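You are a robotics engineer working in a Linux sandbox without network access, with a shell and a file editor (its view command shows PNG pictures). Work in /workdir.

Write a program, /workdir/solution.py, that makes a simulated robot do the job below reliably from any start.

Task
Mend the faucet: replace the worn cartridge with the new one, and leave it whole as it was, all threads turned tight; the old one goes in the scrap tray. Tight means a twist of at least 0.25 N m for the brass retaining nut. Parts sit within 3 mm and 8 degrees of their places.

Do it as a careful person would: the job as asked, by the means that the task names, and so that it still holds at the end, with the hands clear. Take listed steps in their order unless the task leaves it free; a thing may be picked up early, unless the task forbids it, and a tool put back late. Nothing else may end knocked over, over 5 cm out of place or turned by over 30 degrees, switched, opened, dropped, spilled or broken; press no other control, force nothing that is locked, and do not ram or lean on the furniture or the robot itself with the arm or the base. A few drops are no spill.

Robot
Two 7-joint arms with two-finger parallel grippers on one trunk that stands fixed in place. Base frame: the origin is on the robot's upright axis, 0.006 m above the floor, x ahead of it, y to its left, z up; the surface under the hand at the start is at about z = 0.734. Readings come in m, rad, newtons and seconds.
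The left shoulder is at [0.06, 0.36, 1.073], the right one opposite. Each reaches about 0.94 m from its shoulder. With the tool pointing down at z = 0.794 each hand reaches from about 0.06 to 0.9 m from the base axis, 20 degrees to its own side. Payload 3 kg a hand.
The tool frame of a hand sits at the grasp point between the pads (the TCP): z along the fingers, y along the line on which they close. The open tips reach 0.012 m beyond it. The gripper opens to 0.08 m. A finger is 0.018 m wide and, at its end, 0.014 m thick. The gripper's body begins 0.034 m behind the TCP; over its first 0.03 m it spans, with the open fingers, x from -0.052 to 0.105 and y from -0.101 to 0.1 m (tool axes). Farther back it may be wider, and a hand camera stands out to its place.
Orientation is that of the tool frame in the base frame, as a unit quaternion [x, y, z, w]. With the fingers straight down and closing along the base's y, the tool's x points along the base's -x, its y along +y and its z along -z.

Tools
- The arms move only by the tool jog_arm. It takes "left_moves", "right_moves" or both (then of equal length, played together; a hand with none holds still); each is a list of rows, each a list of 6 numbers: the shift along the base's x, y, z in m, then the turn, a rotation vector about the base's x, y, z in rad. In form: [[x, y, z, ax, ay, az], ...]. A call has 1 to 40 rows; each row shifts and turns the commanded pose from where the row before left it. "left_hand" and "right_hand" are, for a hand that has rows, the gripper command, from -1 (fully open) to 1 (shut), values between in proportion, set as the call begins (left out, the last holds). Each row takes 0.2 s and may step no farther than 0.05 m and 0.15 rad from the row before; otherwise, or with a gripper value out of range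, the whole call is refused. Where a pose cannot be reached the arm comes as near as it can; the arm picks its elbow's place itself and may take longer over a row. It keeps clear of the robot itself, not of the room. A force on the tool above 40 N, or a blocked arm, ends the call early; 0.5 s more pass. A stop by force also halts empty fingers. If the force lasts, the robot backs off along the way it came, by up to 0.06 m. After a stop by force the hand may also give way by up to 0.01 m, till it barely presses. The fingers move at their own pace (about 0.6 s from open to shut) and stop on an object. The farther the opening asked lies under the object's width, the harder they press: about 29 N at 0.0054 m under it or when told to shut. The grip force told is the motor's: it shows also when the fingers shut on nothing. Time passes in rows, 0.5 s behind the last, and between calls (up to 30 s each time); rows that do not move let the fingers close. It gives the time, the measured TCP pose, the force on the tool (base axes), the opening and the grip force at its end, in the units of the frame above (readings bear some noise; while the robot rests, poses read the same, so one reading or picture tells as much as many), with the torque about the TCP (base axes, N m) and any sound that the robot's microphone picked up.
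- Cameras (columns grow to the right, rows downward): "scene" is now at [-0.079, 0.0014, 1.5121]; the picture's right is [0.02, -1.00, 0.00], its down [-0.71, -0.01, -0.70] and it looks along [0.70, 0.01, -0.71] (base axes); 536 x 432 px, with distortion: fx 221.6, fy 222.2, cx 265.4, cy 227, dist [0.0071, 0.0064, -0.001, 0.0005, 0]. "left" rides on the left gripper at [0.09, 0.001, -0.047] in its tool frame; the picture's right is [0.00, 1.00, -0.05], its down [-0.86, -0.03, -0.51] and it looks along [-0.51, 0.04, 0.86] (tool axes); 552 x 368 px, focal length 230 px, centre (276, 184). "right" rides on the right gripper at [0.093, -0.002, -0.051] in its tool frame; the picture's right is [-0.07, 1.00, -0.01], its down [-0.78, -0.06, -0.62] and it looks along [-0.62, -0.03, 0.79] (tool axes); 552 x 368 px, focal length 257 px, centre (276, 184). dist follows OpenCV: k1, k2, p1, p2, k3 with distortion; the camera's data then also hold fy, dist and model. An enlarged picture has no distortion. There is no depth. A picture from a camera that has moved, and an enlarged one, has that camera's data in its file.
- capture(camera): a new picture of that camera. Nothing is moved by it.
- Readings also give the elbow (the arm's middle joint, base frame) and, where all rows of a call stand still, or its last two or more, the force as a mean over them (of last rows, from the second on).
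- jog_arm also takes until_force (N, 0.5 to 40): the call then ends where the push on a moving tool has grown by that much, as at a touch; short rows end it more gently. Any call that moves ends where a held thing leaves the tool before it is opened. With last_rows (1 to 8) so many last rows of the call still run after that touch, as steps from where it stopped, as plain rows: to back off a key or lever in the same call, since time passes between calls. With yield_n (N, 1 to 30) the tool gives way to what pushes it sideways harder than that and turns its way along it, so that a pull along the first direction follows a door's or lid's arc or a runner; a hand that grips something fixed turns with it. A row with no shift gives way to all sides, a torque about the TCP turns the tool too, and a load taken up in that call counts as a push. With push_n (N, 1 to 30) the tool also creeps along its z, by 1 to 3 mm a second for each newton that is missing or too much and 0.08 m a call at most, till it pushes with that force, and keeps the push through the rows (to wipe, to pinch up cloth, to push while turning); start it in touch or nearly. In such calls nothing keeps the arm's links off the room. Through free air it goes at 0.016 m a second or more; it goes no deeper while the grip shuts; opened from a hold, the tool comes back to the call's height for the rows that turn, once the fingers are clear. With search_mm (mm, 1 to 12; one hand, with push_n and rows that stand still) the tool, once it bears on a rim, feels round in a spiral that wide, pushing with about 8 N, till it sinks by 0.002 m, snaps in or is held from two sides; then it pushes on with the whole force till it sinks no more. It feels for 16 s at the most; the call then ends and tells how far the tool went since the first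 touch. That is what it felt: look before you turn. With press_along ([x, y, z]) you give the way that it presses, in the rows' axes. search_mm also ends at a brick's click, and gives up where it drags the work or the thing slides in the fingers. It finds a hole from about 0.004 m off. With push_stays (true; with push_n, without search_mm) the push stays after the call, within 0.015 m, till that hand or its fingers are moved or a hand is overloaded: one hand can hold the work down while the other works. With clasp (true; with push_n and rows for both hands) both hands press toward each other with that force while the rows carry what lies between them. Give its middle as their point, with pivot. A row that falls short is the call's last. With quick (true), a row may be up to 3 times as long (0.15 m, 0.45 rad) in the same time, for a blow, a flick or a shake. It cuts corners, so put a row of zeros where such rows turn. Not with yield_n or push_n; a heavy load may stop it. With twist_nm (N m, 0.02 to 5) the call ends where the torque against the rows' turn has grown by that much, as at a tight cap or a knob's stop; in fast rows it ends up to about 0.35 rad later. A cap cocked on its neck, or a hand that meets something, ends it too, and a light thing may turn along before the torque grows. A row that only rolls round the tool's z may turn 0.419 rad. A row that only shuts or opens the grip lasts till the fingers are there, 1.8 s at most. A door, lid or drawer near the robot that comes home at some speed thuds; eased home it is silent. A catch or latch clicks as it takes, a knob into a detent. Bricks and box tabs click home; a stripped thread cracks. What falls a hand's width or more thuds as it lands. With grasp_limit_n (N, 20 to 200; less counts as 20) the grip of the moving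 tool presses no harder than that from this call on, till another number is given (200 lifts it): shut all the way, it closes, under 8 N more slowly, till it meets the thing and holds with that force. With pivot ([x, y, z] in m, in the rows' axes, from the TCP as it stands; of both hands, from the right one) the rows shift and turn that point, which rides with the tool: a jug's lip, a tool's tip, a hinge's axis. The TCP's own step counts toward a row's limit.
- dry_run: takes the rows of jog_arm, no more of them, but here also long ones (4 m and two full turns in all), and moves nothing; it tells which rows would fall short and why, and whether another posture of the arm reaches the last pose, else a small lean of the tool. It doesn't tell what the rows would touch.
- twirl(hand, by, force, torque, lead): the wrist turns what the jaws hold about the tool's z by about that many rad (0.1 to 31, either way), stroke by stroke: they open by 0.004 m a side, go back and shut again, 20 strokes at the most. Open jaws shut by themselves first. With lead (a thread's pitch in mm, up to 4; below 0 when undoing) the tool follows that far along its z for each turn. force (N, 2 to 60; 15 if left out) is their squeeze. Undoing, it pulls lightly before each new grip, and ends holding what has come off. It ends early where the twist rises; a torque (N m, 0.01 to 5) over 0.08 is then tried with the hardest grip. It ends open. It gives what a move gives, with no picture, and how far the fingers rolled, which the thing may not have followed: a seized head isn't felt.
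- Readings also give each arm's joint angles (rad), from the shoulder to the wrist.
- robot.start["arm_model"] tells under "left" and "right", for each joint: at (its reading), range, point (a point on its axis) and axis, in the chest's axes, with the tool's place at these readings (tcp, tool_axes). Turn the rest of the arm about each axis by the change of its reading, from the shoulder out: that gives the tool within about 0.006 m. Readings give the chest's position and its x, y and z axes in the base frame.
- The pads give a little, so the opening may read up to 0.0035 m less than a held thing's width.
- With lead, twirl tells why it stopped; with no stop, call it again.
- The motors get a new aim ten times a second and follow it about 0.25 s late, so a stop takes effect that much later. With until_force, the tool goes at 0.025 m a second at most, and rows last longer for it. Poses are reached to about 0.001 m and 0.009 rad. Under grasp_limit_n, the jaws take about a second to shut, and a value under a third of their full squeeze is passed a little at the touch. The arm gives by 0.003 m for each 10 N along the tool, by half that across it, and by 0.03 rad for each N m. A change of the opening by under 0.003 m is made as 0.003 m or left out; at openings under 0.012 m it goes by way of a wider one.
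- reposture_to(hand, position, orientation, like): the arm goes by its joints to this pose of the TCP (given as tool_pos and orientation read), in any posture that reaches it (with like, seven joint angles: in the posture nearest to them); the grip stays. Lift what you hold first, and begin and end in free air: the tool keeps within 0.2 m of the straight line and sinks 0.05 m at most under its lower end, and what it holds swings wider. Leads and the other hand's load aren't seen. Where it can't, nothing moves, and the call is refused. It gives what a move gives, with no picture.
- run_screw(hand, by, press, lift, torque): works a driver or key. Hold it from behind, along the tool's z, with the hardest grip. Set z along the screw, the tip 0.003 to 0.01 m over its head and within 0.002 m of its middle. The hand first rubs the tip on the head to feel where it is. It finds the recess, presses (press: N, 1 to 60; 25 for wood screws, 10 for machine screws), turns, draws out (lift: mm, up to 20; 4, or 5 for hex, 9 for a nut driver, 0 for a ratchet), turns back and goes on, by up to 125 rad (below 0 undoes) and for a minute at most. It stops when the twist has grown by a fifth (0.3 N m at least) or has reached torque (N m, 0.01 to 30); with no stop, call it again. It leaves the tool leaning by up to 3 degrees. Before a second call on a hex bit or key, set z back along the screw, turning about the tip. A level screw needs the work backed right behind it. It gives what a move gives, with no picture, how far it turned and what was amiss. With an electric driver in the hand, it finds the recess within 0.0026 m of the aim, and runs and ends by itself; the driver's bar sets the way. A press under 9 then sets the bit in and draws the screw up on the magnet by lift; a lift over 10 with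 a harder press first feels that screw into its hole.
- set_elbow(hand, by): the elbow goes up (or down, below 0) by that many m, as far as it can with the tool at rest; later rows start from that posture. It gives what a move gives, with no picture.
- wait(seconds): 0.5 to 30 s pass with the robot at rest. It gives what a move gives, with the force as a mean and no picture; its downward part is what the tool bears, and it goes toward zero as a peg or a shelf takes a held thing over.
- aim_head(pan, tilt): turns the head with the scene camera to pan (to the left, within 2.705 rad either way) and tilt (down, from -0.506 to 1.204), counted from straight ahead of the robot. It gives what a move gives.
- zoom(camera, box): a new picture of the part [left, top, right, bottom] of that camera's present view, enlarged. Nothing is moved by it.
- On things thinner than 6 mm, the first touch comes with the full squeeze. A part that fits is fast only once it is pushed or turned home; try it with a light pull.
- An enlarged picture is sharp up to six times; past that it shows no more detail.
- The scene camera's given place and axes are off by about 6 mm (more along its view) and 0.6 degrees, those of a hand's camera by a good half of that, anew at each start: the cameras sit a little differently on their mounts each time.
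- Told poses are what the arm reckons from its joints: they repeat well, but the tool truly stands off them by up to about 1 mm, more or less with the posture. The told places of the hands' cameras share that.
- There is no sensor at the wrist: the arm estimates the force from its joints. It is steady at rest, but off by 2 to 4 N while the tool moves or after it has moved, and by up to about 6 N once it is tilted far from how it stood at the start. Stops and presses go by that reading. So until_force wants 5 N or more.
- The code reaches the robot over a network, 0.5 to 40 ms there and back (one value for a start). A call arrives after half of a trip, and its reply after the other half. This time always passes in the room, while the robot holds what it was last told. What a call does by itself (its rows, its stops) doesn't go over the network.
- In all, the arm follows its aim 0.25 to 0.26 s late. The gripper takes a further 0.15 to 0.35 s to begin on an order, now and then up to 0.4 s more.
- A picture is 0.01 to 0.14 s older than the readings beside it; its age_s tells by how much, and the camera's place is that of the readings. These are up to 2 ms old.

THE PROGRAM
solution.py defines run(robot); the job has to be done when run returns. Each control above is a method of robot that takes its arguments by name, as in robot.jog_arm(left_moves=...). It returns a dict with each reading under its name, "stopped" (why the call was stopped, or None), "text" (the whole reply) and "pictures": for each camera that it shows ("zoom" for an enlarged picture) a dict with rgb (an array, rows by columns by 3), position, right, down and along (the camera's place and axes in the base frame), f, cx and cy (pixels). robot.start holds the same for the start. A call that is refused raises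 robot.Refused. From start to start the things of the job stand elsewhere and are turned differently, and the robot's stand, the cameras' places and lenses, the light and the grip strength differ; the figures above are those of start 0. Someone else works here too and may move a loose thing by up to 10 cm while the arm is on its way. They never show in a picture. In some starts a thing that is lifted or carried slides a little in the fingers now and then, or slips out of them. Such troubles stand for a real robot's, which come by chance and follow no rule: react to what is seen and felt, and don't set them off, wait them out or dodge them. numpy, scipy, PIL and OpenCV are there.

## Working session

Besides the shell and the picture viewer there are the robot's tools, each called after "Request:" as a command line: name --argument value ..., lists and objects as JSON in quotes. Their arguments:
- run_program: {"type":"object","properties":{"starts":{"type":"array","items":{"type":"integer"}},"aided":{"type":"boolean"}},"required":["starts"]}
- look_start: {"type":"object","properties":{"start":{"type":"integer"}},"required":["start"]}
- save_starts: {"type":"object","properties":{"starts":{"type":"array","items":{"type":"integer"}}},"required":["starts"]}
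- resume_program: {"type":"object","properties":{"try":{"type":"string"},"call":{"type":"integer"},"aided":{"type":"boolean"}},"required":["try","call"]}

Start 0 reads:
time_s: 0.0
left_tool_pos: [0.5815, 0.1881, 1.0789]
left_orientation: [0.0, 1.0, 0.0, 0.0]
left_wrist_force: [0.1, 0.0, 0.0]
left_torque: [-0.01, 0.01, 0.0]
left_grip_width: 0.0801
left_finger_force: 0.1
left_joint angles: [0.222, -0.002, 0.098, 2.049, 0.0, 1.094, 0.319]
left_elbow: [0.1382, 0.334, 1.3889]
right_tool_pos: [0.4815, -0.2484, 1.1513]
right_orientation: [0.001, 1.0, 0.0, 0.0]
right_wrist_force: [0.0, 0.0, 0.1]
right_torque: [0.0, 0.0, 0.0]
right_grip_width: 0.0801
right_finger_force: 0.0
right_joint angles: [0.094, -0.391, 0.143, 2.267, 0.058, 1.264, 0.211]
right_elbow: [0.0141, -0.3529, 1.396]
chest position: [0.0, -0.0001, 1.0731]
chest axes: [[1.0, -0.0005, 0.0], [0.0005, 1.0, 0.0], [0.0, 0.0, 1.0]]
head pan, tilt: [0.016, 0.796]
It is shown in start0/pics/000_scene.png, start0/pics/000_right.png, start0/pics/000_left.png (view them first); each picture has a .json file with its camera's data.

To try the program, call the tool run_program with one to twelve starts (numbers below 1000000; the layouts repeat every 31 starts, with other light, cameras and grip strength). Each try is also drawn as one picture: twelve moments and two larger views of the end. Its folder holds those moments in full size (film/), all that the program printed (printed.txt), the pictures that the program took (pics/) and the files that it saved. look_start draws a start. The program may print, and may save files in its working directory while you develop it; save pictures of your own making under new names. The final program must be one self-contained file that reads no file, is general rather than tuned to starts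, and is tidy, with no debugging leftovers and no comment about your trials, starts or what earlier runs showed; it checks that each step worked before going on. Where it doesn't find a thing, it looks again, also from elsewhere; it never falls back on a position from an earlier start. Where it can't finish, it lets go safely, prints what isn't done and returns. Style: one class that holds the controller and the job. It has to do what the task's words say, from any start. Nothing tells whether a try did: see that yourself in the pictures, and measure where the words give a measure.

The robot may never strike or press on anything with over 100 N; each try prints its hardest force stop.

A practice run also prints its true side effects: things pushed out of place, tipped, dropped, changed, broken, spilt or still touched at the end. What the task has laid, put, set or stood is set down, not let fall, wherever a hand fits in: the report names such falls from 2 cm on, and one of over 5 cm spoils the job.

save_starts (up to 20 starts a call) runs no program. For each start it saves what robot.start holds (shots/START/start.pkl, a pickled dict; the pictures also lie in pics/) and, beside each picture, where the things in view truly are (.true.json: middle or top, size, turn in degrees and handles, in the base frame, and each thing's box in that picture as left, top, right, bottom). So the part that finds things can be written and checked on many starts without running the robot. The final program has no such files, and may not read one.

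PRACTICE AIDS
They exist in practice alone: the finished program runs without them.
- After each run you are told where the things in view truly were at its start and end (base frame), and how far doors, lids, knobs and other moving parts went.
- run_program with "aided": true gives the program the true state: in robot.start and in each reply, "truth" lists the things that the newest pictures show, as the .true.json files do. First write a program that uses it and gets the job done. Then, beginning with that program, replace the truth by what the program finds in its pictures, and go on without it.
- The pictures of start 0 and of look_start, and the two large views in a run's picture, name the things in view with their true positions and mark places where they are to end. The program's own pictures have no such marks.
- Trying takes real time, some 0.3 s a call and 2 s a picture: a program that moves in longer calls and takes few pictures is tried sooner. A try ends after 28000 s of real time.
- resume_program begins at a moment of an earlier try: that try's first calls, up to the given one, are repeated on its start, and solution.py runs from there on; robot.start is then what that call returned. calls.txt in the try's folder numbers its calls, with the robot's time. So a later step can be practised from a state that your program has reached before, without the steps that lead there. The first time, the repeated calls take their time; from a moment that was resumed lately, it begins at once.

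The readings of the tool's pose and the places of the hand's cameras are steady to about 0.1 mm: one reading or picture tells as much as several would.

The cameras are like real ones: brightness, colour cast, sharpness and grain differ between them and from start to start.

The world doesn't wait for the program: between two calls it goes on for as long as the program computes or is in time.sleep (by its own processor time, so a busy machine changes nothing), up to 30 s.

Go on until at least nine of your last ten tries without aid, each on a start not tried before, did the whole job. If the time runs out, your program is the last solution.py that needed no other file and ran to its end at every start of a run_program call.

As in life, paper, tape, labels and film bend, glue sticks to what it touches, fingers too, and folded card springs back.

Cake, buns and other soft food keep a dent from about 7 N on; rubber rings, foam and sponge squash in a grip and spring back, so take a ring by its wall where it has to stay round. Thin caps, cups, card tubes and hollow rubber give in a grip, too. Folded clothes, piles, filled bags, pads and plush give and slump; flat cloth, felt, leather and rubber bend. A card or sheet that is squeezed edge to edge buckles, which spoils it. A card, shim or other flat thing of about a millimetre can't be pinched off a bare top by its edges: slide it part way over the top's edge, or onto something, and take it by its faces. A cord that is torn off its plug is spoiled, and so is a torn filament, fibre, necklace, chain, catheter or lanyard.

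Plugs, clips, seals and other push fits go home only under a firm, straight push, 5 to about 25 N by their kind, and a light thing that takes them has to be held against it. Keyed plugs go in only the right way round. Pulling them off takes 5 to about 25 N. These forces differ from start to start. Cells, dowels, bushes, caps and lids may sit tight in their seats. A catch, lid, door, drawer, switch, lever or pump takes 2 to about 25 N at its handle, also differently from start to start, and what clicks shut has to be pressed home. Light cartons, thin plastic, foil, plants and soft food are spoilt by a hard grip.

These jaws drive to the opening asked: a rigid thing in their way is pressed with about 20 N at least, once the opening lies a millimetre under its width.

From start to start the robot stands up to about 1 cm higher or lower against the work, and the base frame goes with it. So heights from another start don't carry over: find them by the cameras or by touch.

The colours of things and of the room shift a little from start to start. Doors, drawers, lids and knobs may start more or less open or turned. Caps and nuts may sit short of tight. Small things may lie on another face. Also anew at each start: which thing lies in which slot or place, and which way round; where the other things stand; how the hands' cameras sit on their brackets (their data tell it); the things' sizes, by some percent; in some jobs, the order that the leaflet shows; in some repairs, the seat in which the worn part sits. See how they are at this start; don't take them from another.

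```bash
cd /workdir; ls -laR . | head -50; for f in start0/pics/*.json; do echo $f; cat $f; echo; done; nproc; free -g; python3 -V
```

```text
.:
total 16
drwxr-xr-x  4 agent agent 4096 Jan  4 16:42 .
drwxr-xr-x 22 root  root  4096 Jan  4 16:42 ..
drwxr-xr-x  2 agent agent 4096 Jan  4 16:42 pics
drwxr-xr-x  3 agent agent 4096 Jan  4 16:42 start0

./pics:
total 8
drwxr-xr-x 2 agent agent 4096 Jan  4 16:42 .
drwxr-xr-x 4 agent agent 4096 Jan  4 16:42 ..

./start0:
total 12
drwxr-xr-x 3 agent agent 4096 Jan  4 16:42 .
drwxr-xr-x 4 agent agent 4096 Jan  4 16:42 ..
drwxr-xr-x 2 agent agent 4096 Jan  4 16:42 pics

./start0/pics:
total 844
drwxr-xr-x 2 agent agent   4096 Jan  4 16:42 .
drwxr-xr-x 3 agent agent   4096 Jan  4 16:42 ..
-rw-r--r-- 1 agent agent    198 Jan  1  1970 000_left.json
-rw-r--r-- 1 agent agent 259398 Jan  1  1970 000_left.png
-rw-r--r-- 1 agent agent    196 Jan  1  1970 000_right.json
-rw-r--r-- 1 agent agent 253732 Jan  1  1970 000_right.png
-rw-r--r-- 1 agent agent    271 Jan  1  1970 000_scene.json
-rw-r--r-- 1 agent agent 324014 Jan  1  1970 000_scene.png
start0/pics/000_left.json
{"position": [0.4913, 0.1893, 1.1253], "right": [0.0001, 0.9987, 0.0507], "down": [0.8576, -0.0262, 0.5137], "along": [0.5143, 0.0435, -0.8565], "f": 230.0, "cx": 276.0, "cy": 184.0, "age_s": 0.042}
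start0/pics/000_right.json
{"position": [0.3889, -0.2502, 1.202], "right": [0.0707, 0.9975, 0.0138], "down": [0.7825, -0.064, 0.6193], "along": [0.6186, -0.033, -0.785], "f": 257.0, "cx": 276.0, "cy": 184.0, "age_s": 0.048}
start0/pics/000_scene.json
{"position": [-0.079, 0.0014, 1.5121], "right": [0.0152, -0.9999, 0.0], "down": [-0.714, -0.0109, -0.7001], "along": [0.7, 0.0107, -0.7141], "f": 221.6, "cx": 265.4, "cy": 227.0, "fy": 222.2, "dist": [0.0071, 0.0064, -0.001, 0.0005, 0], "model": "radial", "age_s": 0.024}
2
               total        used        free      shared  buff/cache   available
Mem:               3           0           3           0           0           3
Swap:              0           0           0
Python 3.13.15
```

View /workdir/start0/pics/000_scene.png

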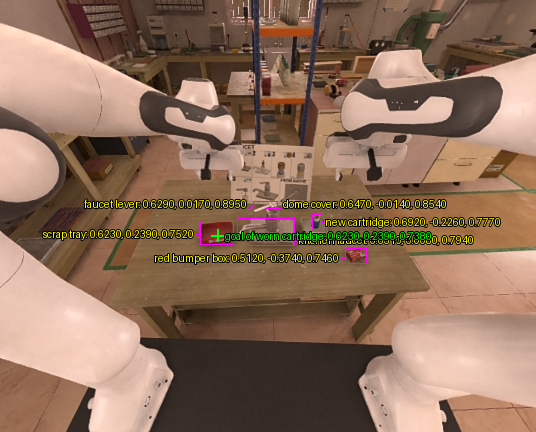

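View /workdir/start0/pics/000_left.png

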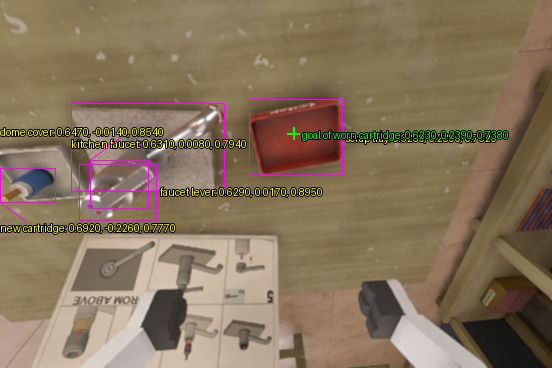

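View /workdir/start0/pics/000_right.png

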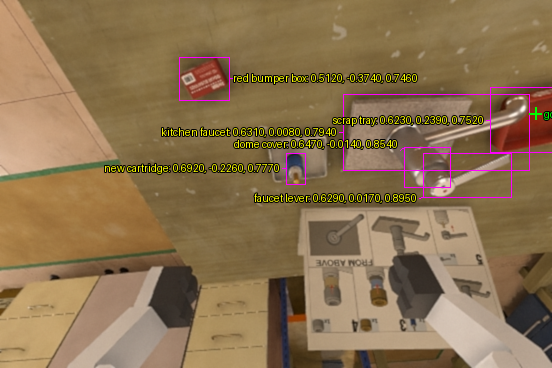

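Request:
save_starts --starts '[0,1,2,3,4,5,6,7,8,9,10,11,12,13,14,15]'

```text
shots/0: start.pkl, pics/000_scene.true.json, pics/000_right.true.json, pics/000_left.true.json
shots/1: start.pkl, pics/000_scene.true.json, pics/000_right.true.json, pics/000_left.true.json
shots/2: start.pkl, pics/000_scene.true.json, pics/000_right.true.json, pics/000_left.true.json
shots/3: start.pkl, pics/000_scene.true.json, pics/000_right.true.json, pics/000_left.true.json
shots/4: start.pkl, pics/000_scene.true.json, pics/000_right.true.json, pics/000_left.true.json
shots/5: start.pkl, pics/000_scene.true.json, pics/000_right.true.json, pics/000_left.true.json
shots/6: start.pkl, pics/000_scene.true.json, pics/000_right.true.json, pics/000_left.true.json
shots/7: start.pkl, pics/000_scene.true.json, pics/000_right.true.json, pics/000_left.true.json
shots/8: start.pkl, pics/000_scene.true.json, pics/000_right.true.json, pics/000_left.true.json
shots/9: start.pkl, pics/000_scene.true.json, pics/000_right.true.json, pics/000_left.true.json
shots/10: start.pkl, pics/000_scene.true.json, pics/000_right.true.json, pics/000_left.true.json
shots/11: start.pkl, pics/000_scene.true.json, pics/000_right.true.json, pics/000_left.true.json
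shots/12: start.pkl, pics/000_scene.true.json, pics/000_right.true.json, pics/000_left.true.json
shots/13: start.pkl, pics/000_scene.true.json, pics/000_right.true.json, pics/000_left.true.json
shots/14: start.pkl, pics/000_scene.true.json, pics/000_right.true.json, pics/000_left.true.json
shots/15: start.pkl, pics/000_scene.true.json, pics/000_right.true.json, pics/000_left.true.json
```

```bash
cd /workdir; ls -R shots | head -30; cat shots/0/pics/*scene*.true.json; python3 -c "
import pickle
d=pickle.load(open('shots/0/start.pkl','rb'))
for k,v in d.items():
    if k!='pictures': print(k, v)
print({k:{a:b for a,b in v.items() if a!='rgb'} for k,v in d['pictures'].items()})
"
```

```text
shots:
0
1
10
11
12
13
14
15
2
3
4
5
6
7
8
9

shots/0:
pics
start.pkl

shots/0/pics:
000_left.json
000_left.png
000_left.true.json
000_right.json
000_right.png
000_right.true.json
000_scene.json
{"time_s": 0.0, "things": [{"name": "kitchen faucet", "centre": [0.631, 0.008, 0.794], "size": [0.251, 0.181, 0.119], "yaw": -92.0, "tilt": 0, "foot_top_z": [0.734, 0.853], "box": [237, 218, 294, 245]}, {"name": "new cartridge", "centre": [0.692, -0.226, 0.777], "size": [0.037, 0.037, 0.077], "yaw": -162.0, "tilt": 0, "foot_top_z": [0.738, 0.815], "box": [312, 214, 321, 229]}, {"name": "dome cover", "centre": [0.647, -0.014, 0.854], "size": [0.056, 0.056, 0.042], "yaw": -92.0, "tilt": 0, "foot_top_z": [0.833, 0.875], "box": [265, 208, 279, 221]}, {"name": "faucet lever", "centre": [0.629, 0.017, 0.895], "size": [0.095, 0.075, 0.027], "yaw": -92.0, "tilt": 0, "foot_top_z": [0.882, 0.909], "box": [253, 201, 277, 213]}, {"name": "scrap tray", "top": [0.623, 0.239, 0.738], "size": [0.133, 0.092], "yaw": -80.0}, {"name": "scrap tray", "centre": [0.623, 0.239, 0.752], "size": [0.146, 0.103, 0.035],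 "yaw": -80.0, "tilt": 0, "foot_top_z": [0.734, 0.769], "box": [200, 221, 233, 244]}, {"name": "red bumper box", "centre": [0.512, -0.374, 0.746], "size": [0.066, 0.043, 0.024], "yaw": -72.0, "tilt": 0, "foot_top_z": [0.734, 0.758], "box": [345, 248, 366, 263]}]}stopped None
text time_s: 0.0
left_tool_pos: [0.5815, 0.1881, 1.0789]
left_orientation: [0.0, 1.0, 0.0, 0.0]
left_wrist_force: [0.1, 0.0, 0.0]
left_torque: [-0.01, 0.01, 0.0]
left_grip_width: 0.0801
left_finger_force: 0.1
left_joint angles: [0.222, -0.002, 0.098, 2.049, 0.0, 1.094, 0.319]
left_elbow: [0.1382, 0.334, 1.3889]
right_tool_pos: [0.4815, -0.2484, 1.1513]
right_orientation: [0.001, 1.0, 0.0, 0.0]
right_wrist_force: [0.0, 0.0, 0.1]
right_torque: [0.0, 0.0, 0.0]
right_grip_width: 0.0801
right_finger_force: 0.0
right_joint angles: [0.094, -0.391, 0.143, 2.267, 0.058, 1.264, 0.211]
right_elbow: [0.0141, -0.3529, 1.396]
chest position: [0.0, -0.0001, 1.0731]
chest axes: [[1.0, -0.0005, 0.0], [0.0005, 1.0, 0.0], [0.0, 0.0, 1.0]]
head pan, tilt: [0.016, 0.796]
time_s 0.0
left_tool_pos [0.5815, 0.1881, 1.0789]
left_orientation [0.0, 1.0, 0.0, 0.0]
left_wrist_force [0.1, 0.0, 0.0]
left_torque [-0.01, 0.01, 0.0]
left_grip_width 0.0801
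left_finger_force 0.1
left_joint angles [0.222, -0.002, 0.098, 2.049, 0.0, 1.094, 0.319]
left_elbow [0.1382, 0.334, 1.3889]
right_tool_pos [0.4815, -0.2484, 1.1513]
right_orientation [0.001, 1.0, 0.0, 0.0]
right_wrist_force [0.0, 0.0, 0.1]
right_torque [0.0, 0.0, 0.0]
right_grip_width 0.0801
right_finger_force 0.0
right_joint angles [0.094, -0.391, 0.143, 2.267, 0.058, 1.264, 0.211]
right_elbow [0.0141, -0.3529, 1.396]
chest position [0.0, -0.0001, 1.0731]
chest axes [[1.0, -0.0005, 0.0], [0.0005, 1.0, 0.0], [0.0, 0.0, 1.0]]
head pan, tilt [0.016, 0.796]
arm_model {'left': {'at': [0.22113, -0.00175, 0.09704, 2.04989, 0.0, 1.09345, 0.31852], 'range': [[-2.86234, 2.86234], [-1.72788, 1.72788], [-2.86234, 2.86234], [0.10472, 3.03687], [-2.86234, 2.86234], [-0.57596, 3.12414], [-3.64774, 2.07694]], 'point': [[0.06, 0.36, 0.0], [0.06, 0.36, 0.0], [0.0595, 0.3601, 0.316], [0.1378, 0.3343, 0.3161], [0.4978, 0.2158, 0.213], [0.4978, 0.2158, 0.213], [0.5814, 0.1882, 0.106]], 'axis': [[0.0, 0.0, -1.0], [0.2194, 0.9756, 0.0], [0.0017, -0.0004, -1.0], [0.3129, 0.9498, 0.0002], [-0.8437, 0.2778, 0.4594], [0.3129, 0.9498, 0.0001], [0.0, -0.0001, 1.0]], 'slides': [False, False, False, False, False, False, False], 'tcp': [0.5814, 0.1882, 0.006], 'tool_axes': [[-1.0, -0.0003, 0.0], [-0.0003, 1.0, 0.0001], [0.0, 0.0001, -1.0]]}, 'right': {'at': [0.09477, -0.39078, 0.14312, 2.26631, 0.05672, 1.26292, 0.21066], 'range': [[-2.86234, 2.86234], [-1.72788, 1.72788], [-2.86234, 2.86234], [0.10472, 3.03687], [-2.86234, 2.86234], [-0.57596, 3.12414], [-3.64774, 2.07694]], 'point': [[0.06, -0.36, 0.0], [0.06, -0.36, 0.0], [-0.0598, -0.3714, 0.2922], [0.0142, -0.3525, 0.3233], [0.3956, -0.2665, 0.2854], [0.3956, -0.2665, 0.2854], [0.4816, -0.2481, 0.1784]], 'axis': [[0.0, 0.0, 1.0], [-0.0947, 0.9955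, 0.0], [-0.3791, -0.0361, 0.9246], [-0.225, 0.9729, -0.0543], [0.932, 0.1986, -0.3031], [-0.2085, 0.978, -0.0002], [-0.0001, -0.0002, -1.0]], 'slides': [False, False, False, False, False, False, False], 'tcp': [0.4816, -0.2482, 0.0784], 'tool_axes': [[-1.0, 0.0006, 0.0001], [0.0006, 1.0, -0.0002], [-0.0001, -0.0002, -1.0]]}}
{'scene': {'position': array([-7.9000e-02,  1.4000e-03,  1.5121e+00]), 'right': array([ 0.0152, -0.9999,  0.    ]), 'down': array([-0.714 , -0.0109, -0.7001]), 'along': array([ 0.7   ,  0.0107, -0.7141]), 'f': 221.6, 'cx': 265.4, 'cy': 227.0, 'fy': 222.2, 'dist': array([ 0.0071,  0.0064, -0.001 ,  0.0005,  0.    ]), 'model': 'radial', 'age_s': 0.024}, 'right': {'position': array([ 0.3889, -0.2502,  1.202 ]), 'right': array([0.0707, 0.9975, 0.0138]), 'down': array([ 0.7825, -0.064 ,  0.6193]), 'along': array([ 0.6186, -0.033 , -0.785 ]), 'f': 257.0, 'cx': 276.0, 'cy': 184.0, 'age_s': 0.048}, 'left': {'position': array([0.4913, 0.1893, 1.1253]), 'right': array([1.000e-04, 9.987e-01, 5.070e-02]), 'down': array([ 0.8576, -0.0262,  0.5137]), 'along': array([ 0.5143,  0.0435, -0.8565]), 'f': 230.0, 'cx': 276.0, 'cy': 184.0, 'age_s': 0.042}}
```

```bash
cd /workdir; python3 -c "
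import json,pickle
for s in range(16):
    d=json.load(open(f'shots/{s}/pics/000_scene.true.json'))
    p=pickle.load(open(f'shots/{s}/start.pkl','rb'))
    print('--',s,p['left_tool_pos'],p['right_tool_pos'],p['head pan, tilt'], [p['pictures'][k]['f'] for k in ('scene','left','right')])
    for t in d['things']:
        if 'top' in t: continue
        print('  ',t['name'],t['centre'],t['size'],t['yaw'],t['tilt'],t['foot_top_z'])
"
python3 -c "
from PIL import Image
W=Image.new('RGB',(4*480,4*270))
for s in range(16):
    im=Image.open(f'/workdir/shots/{s}/pics/000_scene.png').crop((146,140,386,275)).resize((480,270),Image.LANCZOS)
    W.paste(im,((s%4)*480,(s//4)*270))
W.save('/workdir/pics/m_scene.png')
"
```

```text
-- 0 [0.5815, 0.1881, 1.0789] [0.4815, -0.2484, 1.1513] [0.016, 0.796] [221.6, 230.0, 257.0]
   kitchen faucet [0.631, 0.008, 0.794] [0.251, 0.181, 0.119] -92.0 0 [0.734, 0.853]
   new cartridge [0.692, -0.226, 0.777] [0.037, 0.037, 0.077] -162.0 0 [0.738, 0.815]
   dome cover [0.647, -0.014, 0.854] [0.056, 0.056, 0.042] -92.0 0 [0.833, 0.875]
   faucet lever [0.629, 0.017, 0.895] [0.095, 0.075, 0.027] -92.0 0 [0.882, 0.909]
   scrap tray [0.623, 0.239, 0.752] [0.146, 0.103, 0.035] -80.0 0 [0.734, 0.769]
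   red bumper box [0.512, -0.374, 0.746] [0.066, 0.043, 0.024] -72.0 0 [0.734, 0.758]
-- 1 [0.6014, 0.1844, 1.1039] [0.4856, -0.2619, 1.1609] [-0.154, 0.764] [203.9, 250.0, 248.2]
   kitchen faucet [0.681, -0.136, 0.798] [0.233, 0.168, 0.11] 69.0 0 [0.742, 0.853]
   new cartridge [0.797, 0.096, 0.782] [0.034, 0.034, 0.072] -90.0 0 [0.746, 0.818]
   dome cover [0.673, -0.112, 0.854] [0.052, 0.052, 0.039] 69.0 0 [0.835, 0.873]
   faucet lever [0.68, -0.144, 0.892] [0.088, 0.07, 0.025] 69.0 0 [0.879, 0.905]
   faucet leaflet [0.461, -0.099, 0.875] [0.42, 0.193, 0.265] 73.0 0 [0.742, 1.008]
   white parts tray [0.806, 0.113, 0.751] [0.119, 0.093, 0.018] 88.0 0 [0.742, 0.76]
-- 2 [0.6159, 0.1618, 1.195] [0.4881, -0.2152, 1.1519] [-0.01, 0.761] [273.5, 231.0, 257.1]
   kitchen faucet [0.696, -0.032, 0.807] [0.25, 0.18, 0.118] -96.0 0 [0.748, 0.866]
   new cartridge [0.577, -0.27, 0.79] [0.036, 0.036, 0.077] 48.0 0 [0.752, 0.829]
   dome cover [0.711, -0.055, 0.867] [0.056, 0.056, 0.041] -96.0 0 [0.847, 0.888]
   faucet lever [0.694, -0.023, 0.908] [0.095, 0.075, 0.027] -96.0 0 [0.894, 0.921]
   white parts tray [0.58, -0.252, 0.757] [0.114, 0.098, 0.018] -128.0 0 [0.748, 0.766]
   red bumper box [0.395, -0.339, 0.761] [0.069, 0.044, 0.026] -92.0 0 [0.748, 0.774]
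-- 3 [0.6325, 0.2417, 1.1075] [0.4985, -0.2135, 1.1182] [-0.075, 0.784] [215.6, 226.1, 227.1]
   kitchen faucet [0.701, -0.02, 0.791] [0.225, 0.162, 0.107] -125.0 0 [0.738, 0.845]
   new cartridge [0.601, -0.248, 0.777] [0.033, 0.033, 0.069] -49.0 0 [0.742, 0.811]
   dome cover [0.703, -0.045, 0.846] [0.05, 0.05, 0.037] -125.0 0 [0.827, 0.865]
   faucet lever [0.703, -0.012, 0.882] [0.085, 0.068, 0.024] -125.0 0 [0.87, 0.895]
   scrap tray [0.615, 0.222, 0.756] [0.15, 0.111, 0.035] -107.0 0 [0.738, 0.774]
   white parts tray [0.578, -0.235, 0.747] [0.117, 0.094, 0.017] -107.0 0 [0.738, 0.756]
   red bumper box [0.429, -0.361, 0.751] [0.071, 0.046, 0.026] -81.0 0 [0.738, 0.764]
-- 4 [0.5004, 0.1787, 1.1615] [0.5725, -0.2518, 1.1698] [-0.003, 0.838] [230.4, 267.2, 248.5]
   kitchen faucet [0.571, 0.029, 0.804] [0.24, 0.173, 0.114] -104.0 0 [0.747, 0.86]
   new cartridge [0.594, -0.246, 0.788] [0.035, 0.035, 0.074] -55.0 0 [0.751, 0.825]
   dome cover [0.582, 0.005, 0.862] [0.054, 0.054, 0.04] -104.0 0 [0.842, 0.882]
   faucet lever [0.57, 0.037, 0.901] [0.091, 0.072, 0.026] -104.0 0 [0.888, 0.914]
   white parts tray [0.575, -0.229, 0.756] [0.118, 0.097, 0.018] -66.0 0 [0.747, 0.765]
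   scrap tray [0.602, 0.269, 0.765] [0.149, 0.113, 0.036] -56.0 0 [0.747, 0.783]
   red bumper box [0.409, -0.329, 0.759] [0.066, 0.042, 0.024] -80.0 0 [0.747, 0.771]
-- 5 [0.55, 0.2888, 1.0791] [0.5389, -0.138, 1.1569] [0.209, 0.749] [286.0, 230.5, 267.5]
   kitchen faucet [0.754, 0.106, 0.8] [0.233, 0.167, 0.11] 119.0 0 [0.745, 0.855]
   new cartridge [0.726, 0.337, 0.784] [0.034, 0.034, 0.071] 129.0 0 [0.748, 0.82]
   dome cover [0.73, 0.116, 0.856] [0.052, 0.052, 0.039] 119.0 0 [0.836, 0.875]
   faucet lever [0.76, 0.101, 0.893] [0.088, 0.07, 0.025] 119.0 0 [0.881, 0.906]
   faucet leaflet [0.479, 0.108, 0.877] [0.42, 0.193, 0.265] 85.0 0 [0.745, 1.01]
   white parts tray [0.75, 0.351, 0.753] [0.111, 0.098, 0.017] 123.0 0 [0.745, 0.761]
-- 6 [0.4963, 0.2012, 1.1437] [0.5702, -0.2166, 1.1342] [-0.106, 0.955] [265.8, 214.3, 218.1]
   kitchen faucet [0.549, 0.062, 0.802] [0.25, 0.18, 0.118] -83.0 0 [0.743, 0.861]
   new cartridge [0.664, -0.23, 0.785] [0.037, 0.037, 0.077] -3.0 0 [0.747, 0.824]
   dome cover [0.569, 0.043, 0.862] [0.056, 0.056, 0.042] -83.0 0 [0.842, 0.883]
   faucet lever [0.546, 0.07, 0.903] [0.095, 0.075, 0.027] -83.0 0 [0.89, 0.917]
   white parts tray [0.665, -0.205, 0.752] [0.119, 0.097, 0.017] -95.0 0 [0.743, 0.76]
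   scrap tray [0.642, 0.288, 0.761] [0.138, 0.119, 0.036] -80.0 0 [0.743, 0.779]
   red bumper box [0.41, -0.345, 0.755] [0.067, 0.043, 0.024] -53.0 0 [0.743, 0.767]
-- 7 [0.6144, 0.2146, 1.0846] [0.5061, -0.2408, 1.1387] [-0.016, 0.695] [260.4, 253.9, 230.8]
   kitchen faucet [0.775, 0.021, 0.804] [0.234, 0.169, 0.111] 95.0 0 [0.748, 0.859]
   new cartridge [0.839, 0.237, 0.788] [0.034, 0.034, 0.072] 115.0 0 [0.752, 0.824]
   dome cover [0.757, 0.04, 0.86] [0.052, 0.052, 0.039] 95.0 0 [0.841, 0.88]
   faucet lever [0.778, 0.013, 0.898] [0.089, 0.07, 0.025] 95.0 0 [0.886, 0.911]
   faucet leaflet [0.516, 0.015, 0.881] [0.42, 0.193, 0.265] 96.0 0 [0.748, 1.014]
   white parts tray [0.826, 0.26, 0.757] [0.118, 0.098, 0.018] 74.0 0 [0.748, 0.766]
-- 8 [0.628, 0.1406, 1.0808] [0.4733, -0.3028, 1.1562] [0.035, 0.778] [262.8, 229.1, 254.6]
   kitchen faucet [0.661, -0.077, 0.789] [0.243, 0.175, 0.115] -100.0 0 [0.732, 0.847]
   new cartridge [0.581, -0.273, 0.773] [0.036, 0.036, 0.075] -45.0 0 [0.735, 0.81]
   dome cover [0.674, -0.1, 0.848] [0.054, 0.054, 0.04] -100.0 0 [0.828, 0.868]
   faucet lever [0.66, -0.068, 0.887] [0.092, 0.073, 0.026] -100.0 0 [0.874, 0.9]
   scrap tray [0.592, 0.22, 0.748] [0.148, 0.113, 0.033] -84.0 0 [0.732, 0.765]
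   faucet leaflet [0.888, -0.052, 0.864] [0.42, 0.193, 0.265] -90.0 0 [0.732, 0.997]
   red bumper box [0.403, -0.419, 0.744] [0.068, 0.043, 0.025] -81.0 0 [0.732, 0.757]
   white parts tray [0.593, -0.273, 0.74] [0.115, 0.095, 0.017] -88.0 0 [0.732, 0.749]
-- 9 [0.6201, 0.2332, 1.1322] [0.5957, -0.2707, 1.1172] [0.033, 0.801] [233.2, 213.6, 249.9]
   kitchen faucet [0.639, 0.018, 0.799] [0.246, 0.177, 0.116] -147.0 0 [0.741, 0.857]
   new cartridge [0.629, -0.228, 0.783] [0.036, 0.036, 0.076] 151.0 0 [0.745, 0.821]
   dome cover [0.631, -0.008, 0.859] [0.055, 0.055, 0.041] -147.0 0 [0.838, 0.879]
   faucet lever [0.645, 0.025, 0.899] [0.093, 0.074, 0.027] -147.0 0 [0.885, 0.912]
   white parts tray [0.615, -0.226, 0.75] [0.118, 0.096, 0.018] -68.0 0 [0.741, 0.759]
   scrap tray [0.709, 0.233, 0.76] [0.132, 0.117, 0.038] -114.0 0 [0.741, 0.779]
   red bumper box [0.433, -0.368, 0.753] [0.071, 0.046, 0.025] -82.0 0 [0.741, 0.766]
-- 10 [0.5514, 0.3022, 1.0946] [0.601, -0.1599, 1.1541] [0.003, 0.717] [212.8, 212.5, 242.5]
   kitchen faucet [0.79, 0.05, 0.798] [0.247, 0.178, 0.117] 81.0 0 [0.74, 0.857]
   new cartridge [0.84, 0.319, 0.782] [0.036, 0.036, 0.076] 164.0 0 [0.744, 0.82]
   dome cover [0.777, 0.073, 0.858] [0.055, 0.055, 0.041] 81.0 0 [0.837, 0.878]
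   faucet lever [0.792, 0.041, 0.898] [0.094, 0.074, 0.027] 81.0 0 [0.885, 0.911]
   faucet leaflet [0.523, 0.021, 0.872] [0.42, 0.193, 0.265] 88.0 0 [0.74, 1.005]
   white parts tray [0.827, 0.303, 0.748] [0.113, 0.093, 0.017] 80.0 0 [0.74, 0.757]
-- 11 [0.454, 0.3764, 1.081] [0.5699, -0.1548, 1.0595] [0.188, 0.7] [219.2, 254.5, 248.7]
   kitchen faucet [0.797, 0.142, 0.792] [0.242, 0.174, 0.114] 95.0 0 [0.735, 0.849]
   new cartridge [0.753, 0.393, 0.775] [0.035, 0.035, 0.074] 26.0 0 [0.738, 0.813]
   dome cover [0.778, 0.161, 0.85] [0.054, 0.054, 0.04] 95.0 0 [0.83, 0.87]
   faucet lever [0.8, 0.134, 0.889] [0.092, 0.073, 0.026] 95.0 0 [0.876, 0.902]
   worn cartridge [0.778, 0.161, 0.857] [0.035, 0.035, 0.074] 95.0 0 [0.82, 0.894]
   faucet leaflet [0.535, 0.121, 0.867] [0.42, 0.193, 0.265] 96.0 0 [0.734, 1.0]
   scrap tray [0.847, -0.089, 0.752] [0.139, 0.114, 0.035] 113.0 0 [0.734, 0.77]
-- 12 [0.3344, 0.035, 1.1493] [0.5058, -0.3644, 1.0851] [-0.225, 0.717] [261.5, 261.3, 215.9]
   kitchen faucet [0.737, -0.18, 0.803] [0.243, 0.175, 0.115] 57.0 0 [0.746, 0.861]
   new cartridge [0.781, 0.076, 0.787] [0.035, 0.035, 0.075] -17.0 0 [0.75, 0.824]
   dome cover [0.734, -0.153, 0.862] [0.054, 0.054, 0.04] 57.0 0 [0.842, 0.882]
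   faucet lever [0.734, -0.188, 0.901] [0.092, 0.073, 0.026] 57.0 0 [0.888, 0.914]
   faucet leaflet [0.452, -0.125, 0.878] [0.42, 0.193, 0.265] 70.0 0 [0.746, 1.011]
   scrap tray [0.697, -0.406, 0.764] [0.137, 0.114, 0.036] 92.0 0 [0.746, 0.781]
-- 13 [0.6092, 0.3042, 1.148] [0.5727, -0.2478, 1.1911] [0.003, 0.723] [224.3, 213.0, 218.7]
   kitchen faucet [0.729, 0.0, 0.808] [0.251, 0.181, 0.119] 111.0 0 [0.749, 0.868]
   new cartridge [0.746, 0.3, 0.791] [0.037, 0.037, 0.077] 4.0 0 [0.753, 0.83]
   dome cover [0.705, 0.013, 0.869] [0.056, 0.056, 0.042] 111.0 0 [0.848, 0.89]
   faucet lever [0.735, -0.007, 0.91] [0.095, 0.075, 0.027] 111.0 0 [0.896, 0.923]
   white parts tray [0.772, 0.29, 0.758] [0.119, 0.095, 0.017] 101.0 0 [0.749, 0.766]
-- 14 [0.5252, 0.2369, 1.1076] [0.497, -0.2171, 1.087] [0.138, 0.84] [204.8, 213.6, 213.9]
   kitchen faucet [0.553, -0.021, 0.799] [0.243, 0.175, 0.115] -59.0 0 [0.742, 0.857]
   new cartridge [0.701, -0.202, 0.783] [0.036, 0.036, 0.075] 27.0 0 [0.746, 0.821]
   dome cover [0.578, -0.029, 0.858] [0.054, 0.054, 0.04] -59.0 0 [0.838, 0.878]
   faucet lever [0.547, -0.015, 0.898] [0.092, 0.073, 0.026] -59.0 0 [0.884, 0.911]
   scrap tray [0.622, 0.245, 0.759] [0.137, 0.118, 0.034] -75.0 0 [0.742, 0.776]
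   red bumper box [0.541, -0.424, 0.754] [0.072, 0.047, 0.025] -62.0 0 [0.742, 0.767]
   white parts tray [0.699, -0.179, 0.751] [0.113, 0.096, 0.018] -98.0 0 [0.742, 0.76]
-- 15 [0.4773, 0.3496, 1.0863] [0.6199, -0.1192, 1.1029] [0.162, 0.724] [194.7, 223.1, 255.4]
   kitchen faucet [0.754, 0.172, 0.787] [0.238, 0.171, 0.112] 120.0 0 [0.731, 0.843]
   new cartridge [0.773, 0.39, 0.771] [0.035, 0.035, 0.073] 3.0 0 [0.735, 0.808]
   dome cover [0.73, 0.182, 0.845] [0.053, 0.053, 0.039] 120.0 0 [0.825, 0.864]
   faucet lever [0.76, 0.166, 0.883] [0.09, 0.071, 0.026] 120.0 0 [0.87, 0.896]
   faucet leaflet [0.503, 0.101, 0.864] [0.42, 0.193, 0.265] 97.0 0 [0.731, 0.996]
   scrap tray [0.882, -0.109, 0.749] [0.149, 0.114, 0.036] 89.0 0 [0.731, 0.767]
```

View /workdir/pics/m_scene.png

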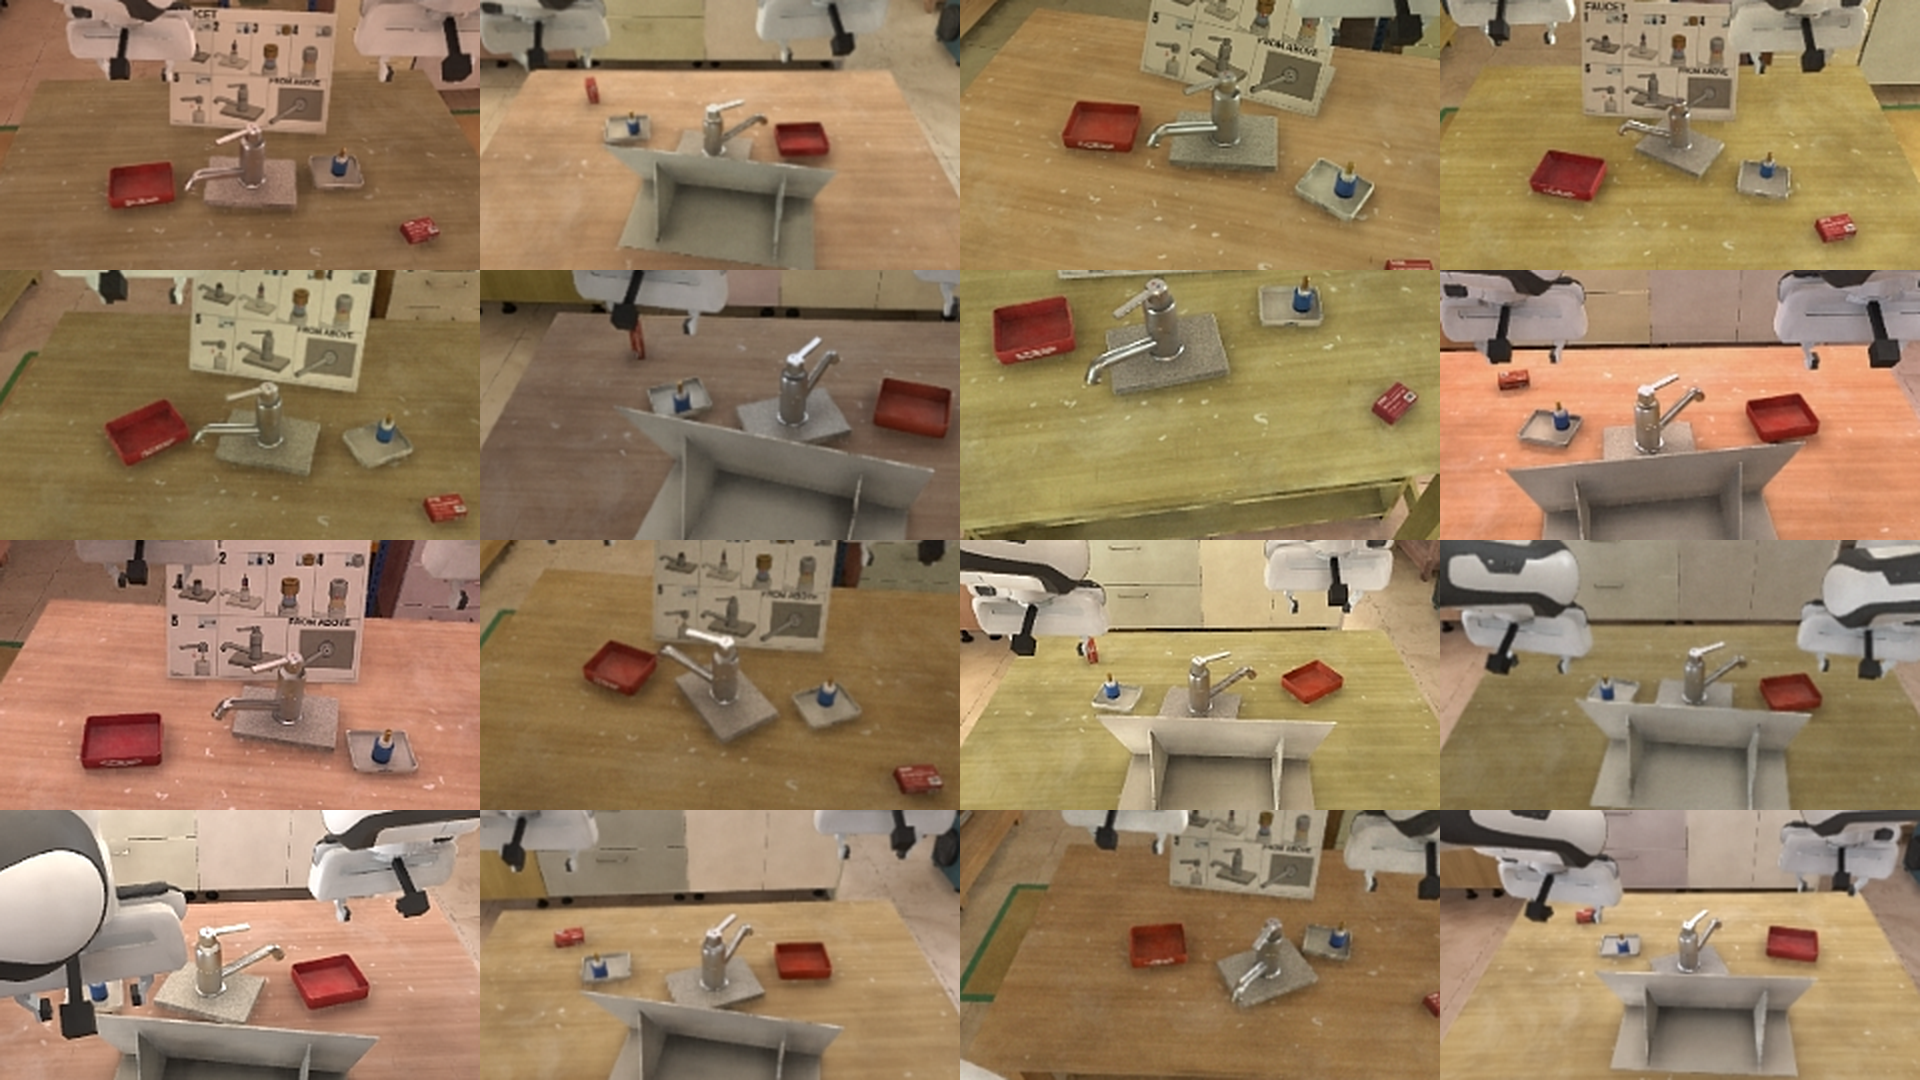

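```bash
cd /workdir; cat > solution.py <<'EOF'
import numpy as np
from PIL import Image
def run(robot):
    print(robot.start.get('truth'))
    r=robot.jog_arm(left_moves=[[-0.02,0.03,0.0,0,0,0]]*6,right_moves=[[0,-0.02,0.0,0,0,0]]*6)
    print(r['text']); print(r.keys(), r['pictures'].keys())
    for i,b in enumerate([[225,140,320,210],[228,142,275,178],[270,142,317,178],[228,172,275,208],[270,172,317,208],[235,195,300,250],[295,205,335,240]]):
        r=robot.zoom(camera='scene',box=b)
        p=r['pictures']['zoom']
        print({k:v for k,v in p.items() if k!='rgb'},p['rgb'].shape)
    print(r['text'])
    print([m for m in dir(robot)])
EOF
```

```text
(no output)
```

Request:
run_program --starts '[0]' --aided true

```text
start 0: the program ran to its end; ended at 2 s after 8 calls; force stops 0; side effects: none; picture: runs/002_start0/film.png
truly, at the start (base frame, m): kitchen faucet middle [0.631, 0.008, 0.794], turned -92.0 degrees; new cartridge middle [0.692, -0.226, 0.777], turned -162.0 degrees; dome cover middle [0.647, -0.014, 0.854], turned -92.0 degrees; faucet lever middle [0.629, 0.017, 0.895], turned -92.0 degrees; scrap tray top [0.623, 0.239, 0.738], turned -80.0 degrees; scrap tray middle [0.623, 0.239, 0.752], turned -80.0 degrees; red bumper box middle [0.512, -0.374, 0.746], turned -72.0 degrees
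truly, at the end (base frame, m): kitchen faucet middle [0.631, 0.008, 0.794], turned -92.0 degrees; new cartridge middle [0.692, -0.226, 0.777], turned -162.0 degrees; dome cover middle [0.647, -0.014, 0.854], turned -92.0 degrees; faucet lever middle [0.629, 0.017, 0.895], turned -92.0 degrees; scrap tray top [0.623, 0.239, 0.738], turned -80.0 degrees; scrap tray middle [0.623, 0.239, 0.752], turned -80.0 degrees; red bumper box middle [0.512, -0.374, 0.746], turned -72.0 degrees
ool's z of", 'chest position', 'chest axes', 'head pan, tilt', 'truth', 'pictures']) dict_keys([])
{'position': array([-7.9000e-02,  1.2000e-03,  1.5121e+00]), 'right': array([ 1.580e-02, -9.999e-01, -1.000e-04]), 'down': array([-0.714 , -0.0112, -0.7001]), 'along': array([ 0.7   ,  0.0111, -0.7141]), 'f': 1250.9, 'cx': 227.9, 'cy': 509.0, 'age_s': 0.03} (434, 536, 3)
{'position': array([-7.9100e-02,  1.3000e-03,  1.5121e+00]), 'right': array([ 0.0158, -0.9999,  0.    ]), 'down': array([-0.714 , -0.0112, -0.7001]), 'along': array([ 0.7   ,  0.0111, -0.7141]), 'f': 2532.6, 'cx': 426.8, 'cy': 979.0, 'age_s': 0.05} (434, 536, 3)
{'position': array([-7.9200e-02,  1.4000e-03,  1.5121e+00]), 'right': array([ 0.0158, -0.9999,  0.    ]), 'down': array([-0.7139, -0.0113, -0.7001]), 'along': array([ 0.7   ,  0.0111, -0.714 ]), 'f': 2532.6, 'cx': -52.7, 'cy': 979.0, 'age_s': 0.047} (434, 536, 3)
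{'position': array([-7.9200e-02,  1.4000e-03,  1.5121e+00]), 'right': array([ 0.0158, -0.9999,  0.    ]), 'down': array([-0.7139, -0.0113, -0.7001]), 'along': array([ 0.7  ,  0.011, -0.714]), 'f': 2528.2, 'cx': 426.1, 'cy': 637.4, 'age_s': 0.024} (434, 536, 3)
{'position': array([-7.9200e-02,  1.5000e-03,  1.5121e+00]), 'right': array([ 1.580e-02, -9.999e-01,  1.000e-04]), 'down': array([-0.7139, -0.0114, -0.7001]), 'along': array([ 0.7  ,  0.011, -0.714]), 'f': 2532.6, 'cx': -52.7, 'cy': 638.2, 'age_s': 0.044} (434, 536, 3)
{'position': array([-7.9200e-02,  1.5000e-03,  1.5121e+00]), 'right': array([ 1.580e-02, -9.999e-01,  1.000e-04]), 'down': array([-0.7139, -0.0114, -0.7001]), 'along': array([ 0.7  ,  0.011, -0.714]), 'f': 1752.0, 'cx': 251.6, 'cy': 252.3, 'age_s': 0.03} (434, 536, 3)
{'position': array([-7.9200e-02,  1.5000e-03,  1.5121e+00]), 'right': array([ 1.580e-02, -9.999e-01,  1.000e-04]), 'down': array([-0.714 , -0.0114, -0.7001]), 'along': array([ 0.7  ,  0.011, -0.714]), 'f': 2756.2, 'cx': -348.2, 'cy': 272.1, 'age_s': 0.05} (434, 536, 3)
12.44 times; it has an f, cx and cy of its own
['Refused', '__class__', '__copy__', '__deepcopy__', '__delattr__', '__dict__', '__dir__', '__doc__', '__eq__', '__firstlineno__', '__format__', '__ge__', '__getattr__', '__getattribute__', '__getstate__', '__gt__', '__hash__', '__init__', '__init_subclass__', '__le__', '__lt__', '__module__', '__ne__', '__new__', '__reduce__', '__reduce_ex__', '__repr__', '__setattr__', '__sizeof__', '__static_attributes__', '__str__', '__subclasshook__', '__weakref__', '_answer', '_n', 'start']
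```

```bash
cd /workdir; ls -R runs/002_start0; cat runs/002_start0/printed.txt | head -40 | cut -c1-1200; cat runs/002_start0/calls.txt
cat > mont.py <<'EOF'
import sys
from PIL import Image, ImageDraw
def mont(files,out,cols=3,scale=1):
    ims=[Image.open(f).convert('RGB') for f in files]
    w=int(max(i.width for i in ims)*scale);h=int(max(i.height for i in ims)*scale)
    rows=(len(ims)+cols-1)//cols
    W=Image.new('RGB',(w*cols,h*rows))
    for k,im in enumerate(ims):
        im=im.resize((int(im.width*scale),int(im.height*scale)),Image.LANCZOS)
        ImageDraw.Draw(im).text((3,3),'/'.join(files[k].split('/')[-3::2]),fill=(255,255,0))
        W.paste(im,((k%cols)*w,(k//cols)*h))
    W.save(out)
if __name__=='__main__':
    mont(sys.argv[4:],sys.argv[1],int(sys.argv[2]),float(sys.argv[3]))
EOF
python3 mont.py pics/m.png 3 1 runs/002_start0/pics/*zoom*.png
```

```text
runs/002_start0:
calls.txt
film
film.png
pics
printed.txt
solution.py

runs/002_start0/film:
00_0s.png
01_0s.png
02_0s.png
03_0s.png
04_0s.png
05_0s.png
06_2s.png
07_2s.png
08_2s.png
09_2s.png
10_2s.png
11_2s.png

runs/002_start0/pics:
000_left.json
000_left.png
000_right.json
000_right.png
000_scene.json
000_scene.png
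002_zoom.json
002_zoom.png
003_zoom.json
003_zoom.png
004_zoom.json
004_zoom.png
005_zoom.json
005_zoom.png
006_zoom.json
006_zoom.png
007_zoom.json
007_zoom.png
008_zoom.json
008_zoom.png
[{'name': 'kitchen faucet', 'centre': [0.631, 0.008, 0.794], 'size': [0.251, 0.181, 0.119], 'yaw': -92.0, 'tilt': 0, 'foot_top_z': [0.734, 0.853]}, {'name': 'new cartridge', 'centre': [0.692, -0.226, 0.777], 'size': [0.037, 0.037, 0.077], 'yaw': -162.0, 'tilt': 0, 'foot_top_z': [0.738, 0.815]}, {'name': 'dome cover', 'centre': [0.647, -0.014, 0.854], 'size': [0.056, 0.056, 0.042], 'yaw': -92.0, 'tilt': 0, 'foot_top_z': [0.833, 0.875]}, {'name': 'faucet lever', 'centre': [0.629, 0.017, 0.895], 'size': [0.095, 0.075, 0.027], 'yaw': -92.0, 'tilt': 0, 'foot_top_z': [0.882, 0.909]}, {'name': 'scrap tray', 'top': [0.623, 0.239, 0.738], 'size': [0.133, 0.092], 'yaw': -80.0}, {'name': 'scrap tray', 'centre': [0.623, 0.239, 0.752], 'size': [0.146, 0.103, 0.035], 'yaw': -80.0, 'tilt': 0, 'foot_top_z': [0.734, 0.769]}, {'name': 'red bumper box', 'centre': [0.512, -0.374, 0.746], 'size': [0.066, 0.043, 0.024], 'yaw': -72.0, 'tilt': 0, 'foot_top_z': [0.734, 0.758]}]
time_s: 1.7
left_tool_pos: [0.4607, 0.3685, 1.0783]
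left_orientation: [0.0, 1.0, -0.002, 0.001]
left_wrist_force: [-0.3, -0.7, 0.6]
left_torque: [-0.07, 0.02, 0.04]
left_grip_width: 0.0801
left_finger_force: 0.1
left_joint angles: [0.075, -0.457, -0.091, 2.517, -0.042, 1.08, 0.012]
left_elbow: [-0.0049, 0.3721, 1.393]
right_tool_pos: [0.4812, -0.3687, 1.1506]
right_orientation: [0.0, 1.0, 0.001, -0.001]
right_wrist_force: [-1.1, 0.9, -0.7]
right_torque: [-0.08, -0.16, 0.08]
right_grip_width: 0.0801
right_finger_force: 0.1
right_joint angles: [0.003, -0.433, -0.021, 2.309, -0.007, 1.267, -0.014]
right_elbow: [0.0021, -0.3621, 1.3939]
left joints allow a turn about the tool's z of: [4.538, -2.967]
right joints allow a turn about the tool's z of: [2.269, -4.538]
chest position: [0.0001, -0.0002, 1.0731]
chest axes: [[1.0, 0.0001, -0.0001], [-0.0001, 1.0, 0.0001], [0.0001, -0.0001, 1.0]]
head pan, tilt: [0.016, 0.796]
dict_keys(['stopped', 'text', 'time_s', 'left_tool_pos', 'left_orientation', 'left_wrist_force', 'left_torque', 'left_grip_width', 'left_finger_force', 'left_joint angles', 'left_elbow', 'right_tool_pos', 'right_orientation', 'right_wrist_force', 'right_torque', 'right_grip_width', 'right_finger_force', 'right_joint angles', 'right_elbow', "left joints allow a turn about the tool's z of", "right joints allow a turn about the tool's z of", 'chest position', 'chest axes', 'head pan, tilt', 'truth', 'pictures']) dict_keys([])
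{'position': array([-7.9000e-02,  1.2000e-03,  1.5121e+00]), 'right': array([ 1.580e-02, -9.999e-01, -1.000e-04]), 'down': array([-0.714 , -0.0112, -0.7001]), 'along': array([ 0.7   ,  0.0111, -0.7141]), 'f': 1250.9, 'cx': 227.9, 'cy': 509.0, 'age_s': 0.03} (434, 536, 3)
{'position': array([-7.9100e-02,  1.3000e-03,  1.5121e+00]), 'right': array([ 0.0158, -0.9999,  0.    ]), 'down': array([-0.714 , -0.0112, -0.7001]), 'along': array([ 0.7   ,  0.0111, -0.7141]), 'f': 2532.6, 'cx': 426.8, 'cy': 979.0, 'age_s': 0.05} (434, 536, 3)
{'position': array([-7.9200e-02,  1.4000e-03,  1.5121e+00]), 'right': array([ 0.0158, -0.9999,  0.    ]), 'down': array([-0.7139, -0.0113, -0.7001]), 'along': array([ 0.7   ,  0.0111, -0.714 ]), 'f': 2532.6, 'cx': -52.7, 'cy': 979.0, 'age_s': 0.047} (434, 536, 3)
{'position': array([-7.9200e-02,  1.4000e-03,  1.5121e+00]), 'right': array([ 0.0158, -0.9999,  0.    ]), 'down': array([-0.7139, -0.0113, -0.7001]), 'along': array([ 0.7  ,  0.011, -0.714]), 'f': 2528.2, 'cx': 426.1, 'cy': 637.4, 'age_s': 0.024} (434, 536, 3)
{'position': array([-7.9200e-02,  1.5000e-03,  1.5121e+00]), 'right': array([ 1.580e-02, -9.999e-01,  1.000e-04]), 'down': array([-0.7139, -0.0114, -0.7001]), 'along': array([ 0.7  ,  0.011, -0.714]), 'f': 2532.6, 'cx': -52.7, 'cy': 638.2, 'age_s': 0.044} (434, 536, 3)
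{'position': array([-7.9200e-02,  1.5000e-03,  1.5121e+00]), 'right': array([ 1.580e-02, -9.999e-01,  1.000e-04]), 'down': array([-0.7139, -0.0114, -0.7001]), 'along': array([ 0.7  ,  0.011, -0.714]), 'f': 1752.0, 'cx': 251.6, 'cy': 252.3, 'age_s': 0.03} (434, 536, 3)
{'position': array([-7.9200e-02,  1.5000e-03,  1.5121e+00]), 'right': array([ 1.580e-02, -9.999e-01,  1.000e-04]), 'down': array([-0.714 , -0.0114, -0.7001]), 'along': array([ 0.7  ,  0.011, -0.714]), 'f': 2756.2, 'cx': -348.2, 'cy': 272.1, 'age_s': 0.05} (434, 536, 3)
12.44 times; it has an f, cx and cy of its own
['Refused', '__class__', '__copy__', '__deepcopy__', '__delattr__', '__dict__', '__dir__', '__doc__', '__eq__', '__firstlineno__', '__format__', '__ge__', '__getattr__', '__getattribute__', '__getstate__', '__gt__', '__hash__', '__init__', '__init_subclass__', '__le__', '__lt__', '__module__', '__ne__', '__new__', '__reduce__', '__reduce_ex__', '__repr__', '__setattr__', '__sizeof__', '__static_attributes__', '__str__', '__subclasshook__', '__weakref__', '_answer', '_n', 'start']
1 1.7 s jog_arm
2 1.7 s zoom
3 1.8 s zoom
4 1.8 s zoom
5 1.8 s zoom
6 1.8 s zoom
7 1.8 s zoom
8 1.9 s zoom
```

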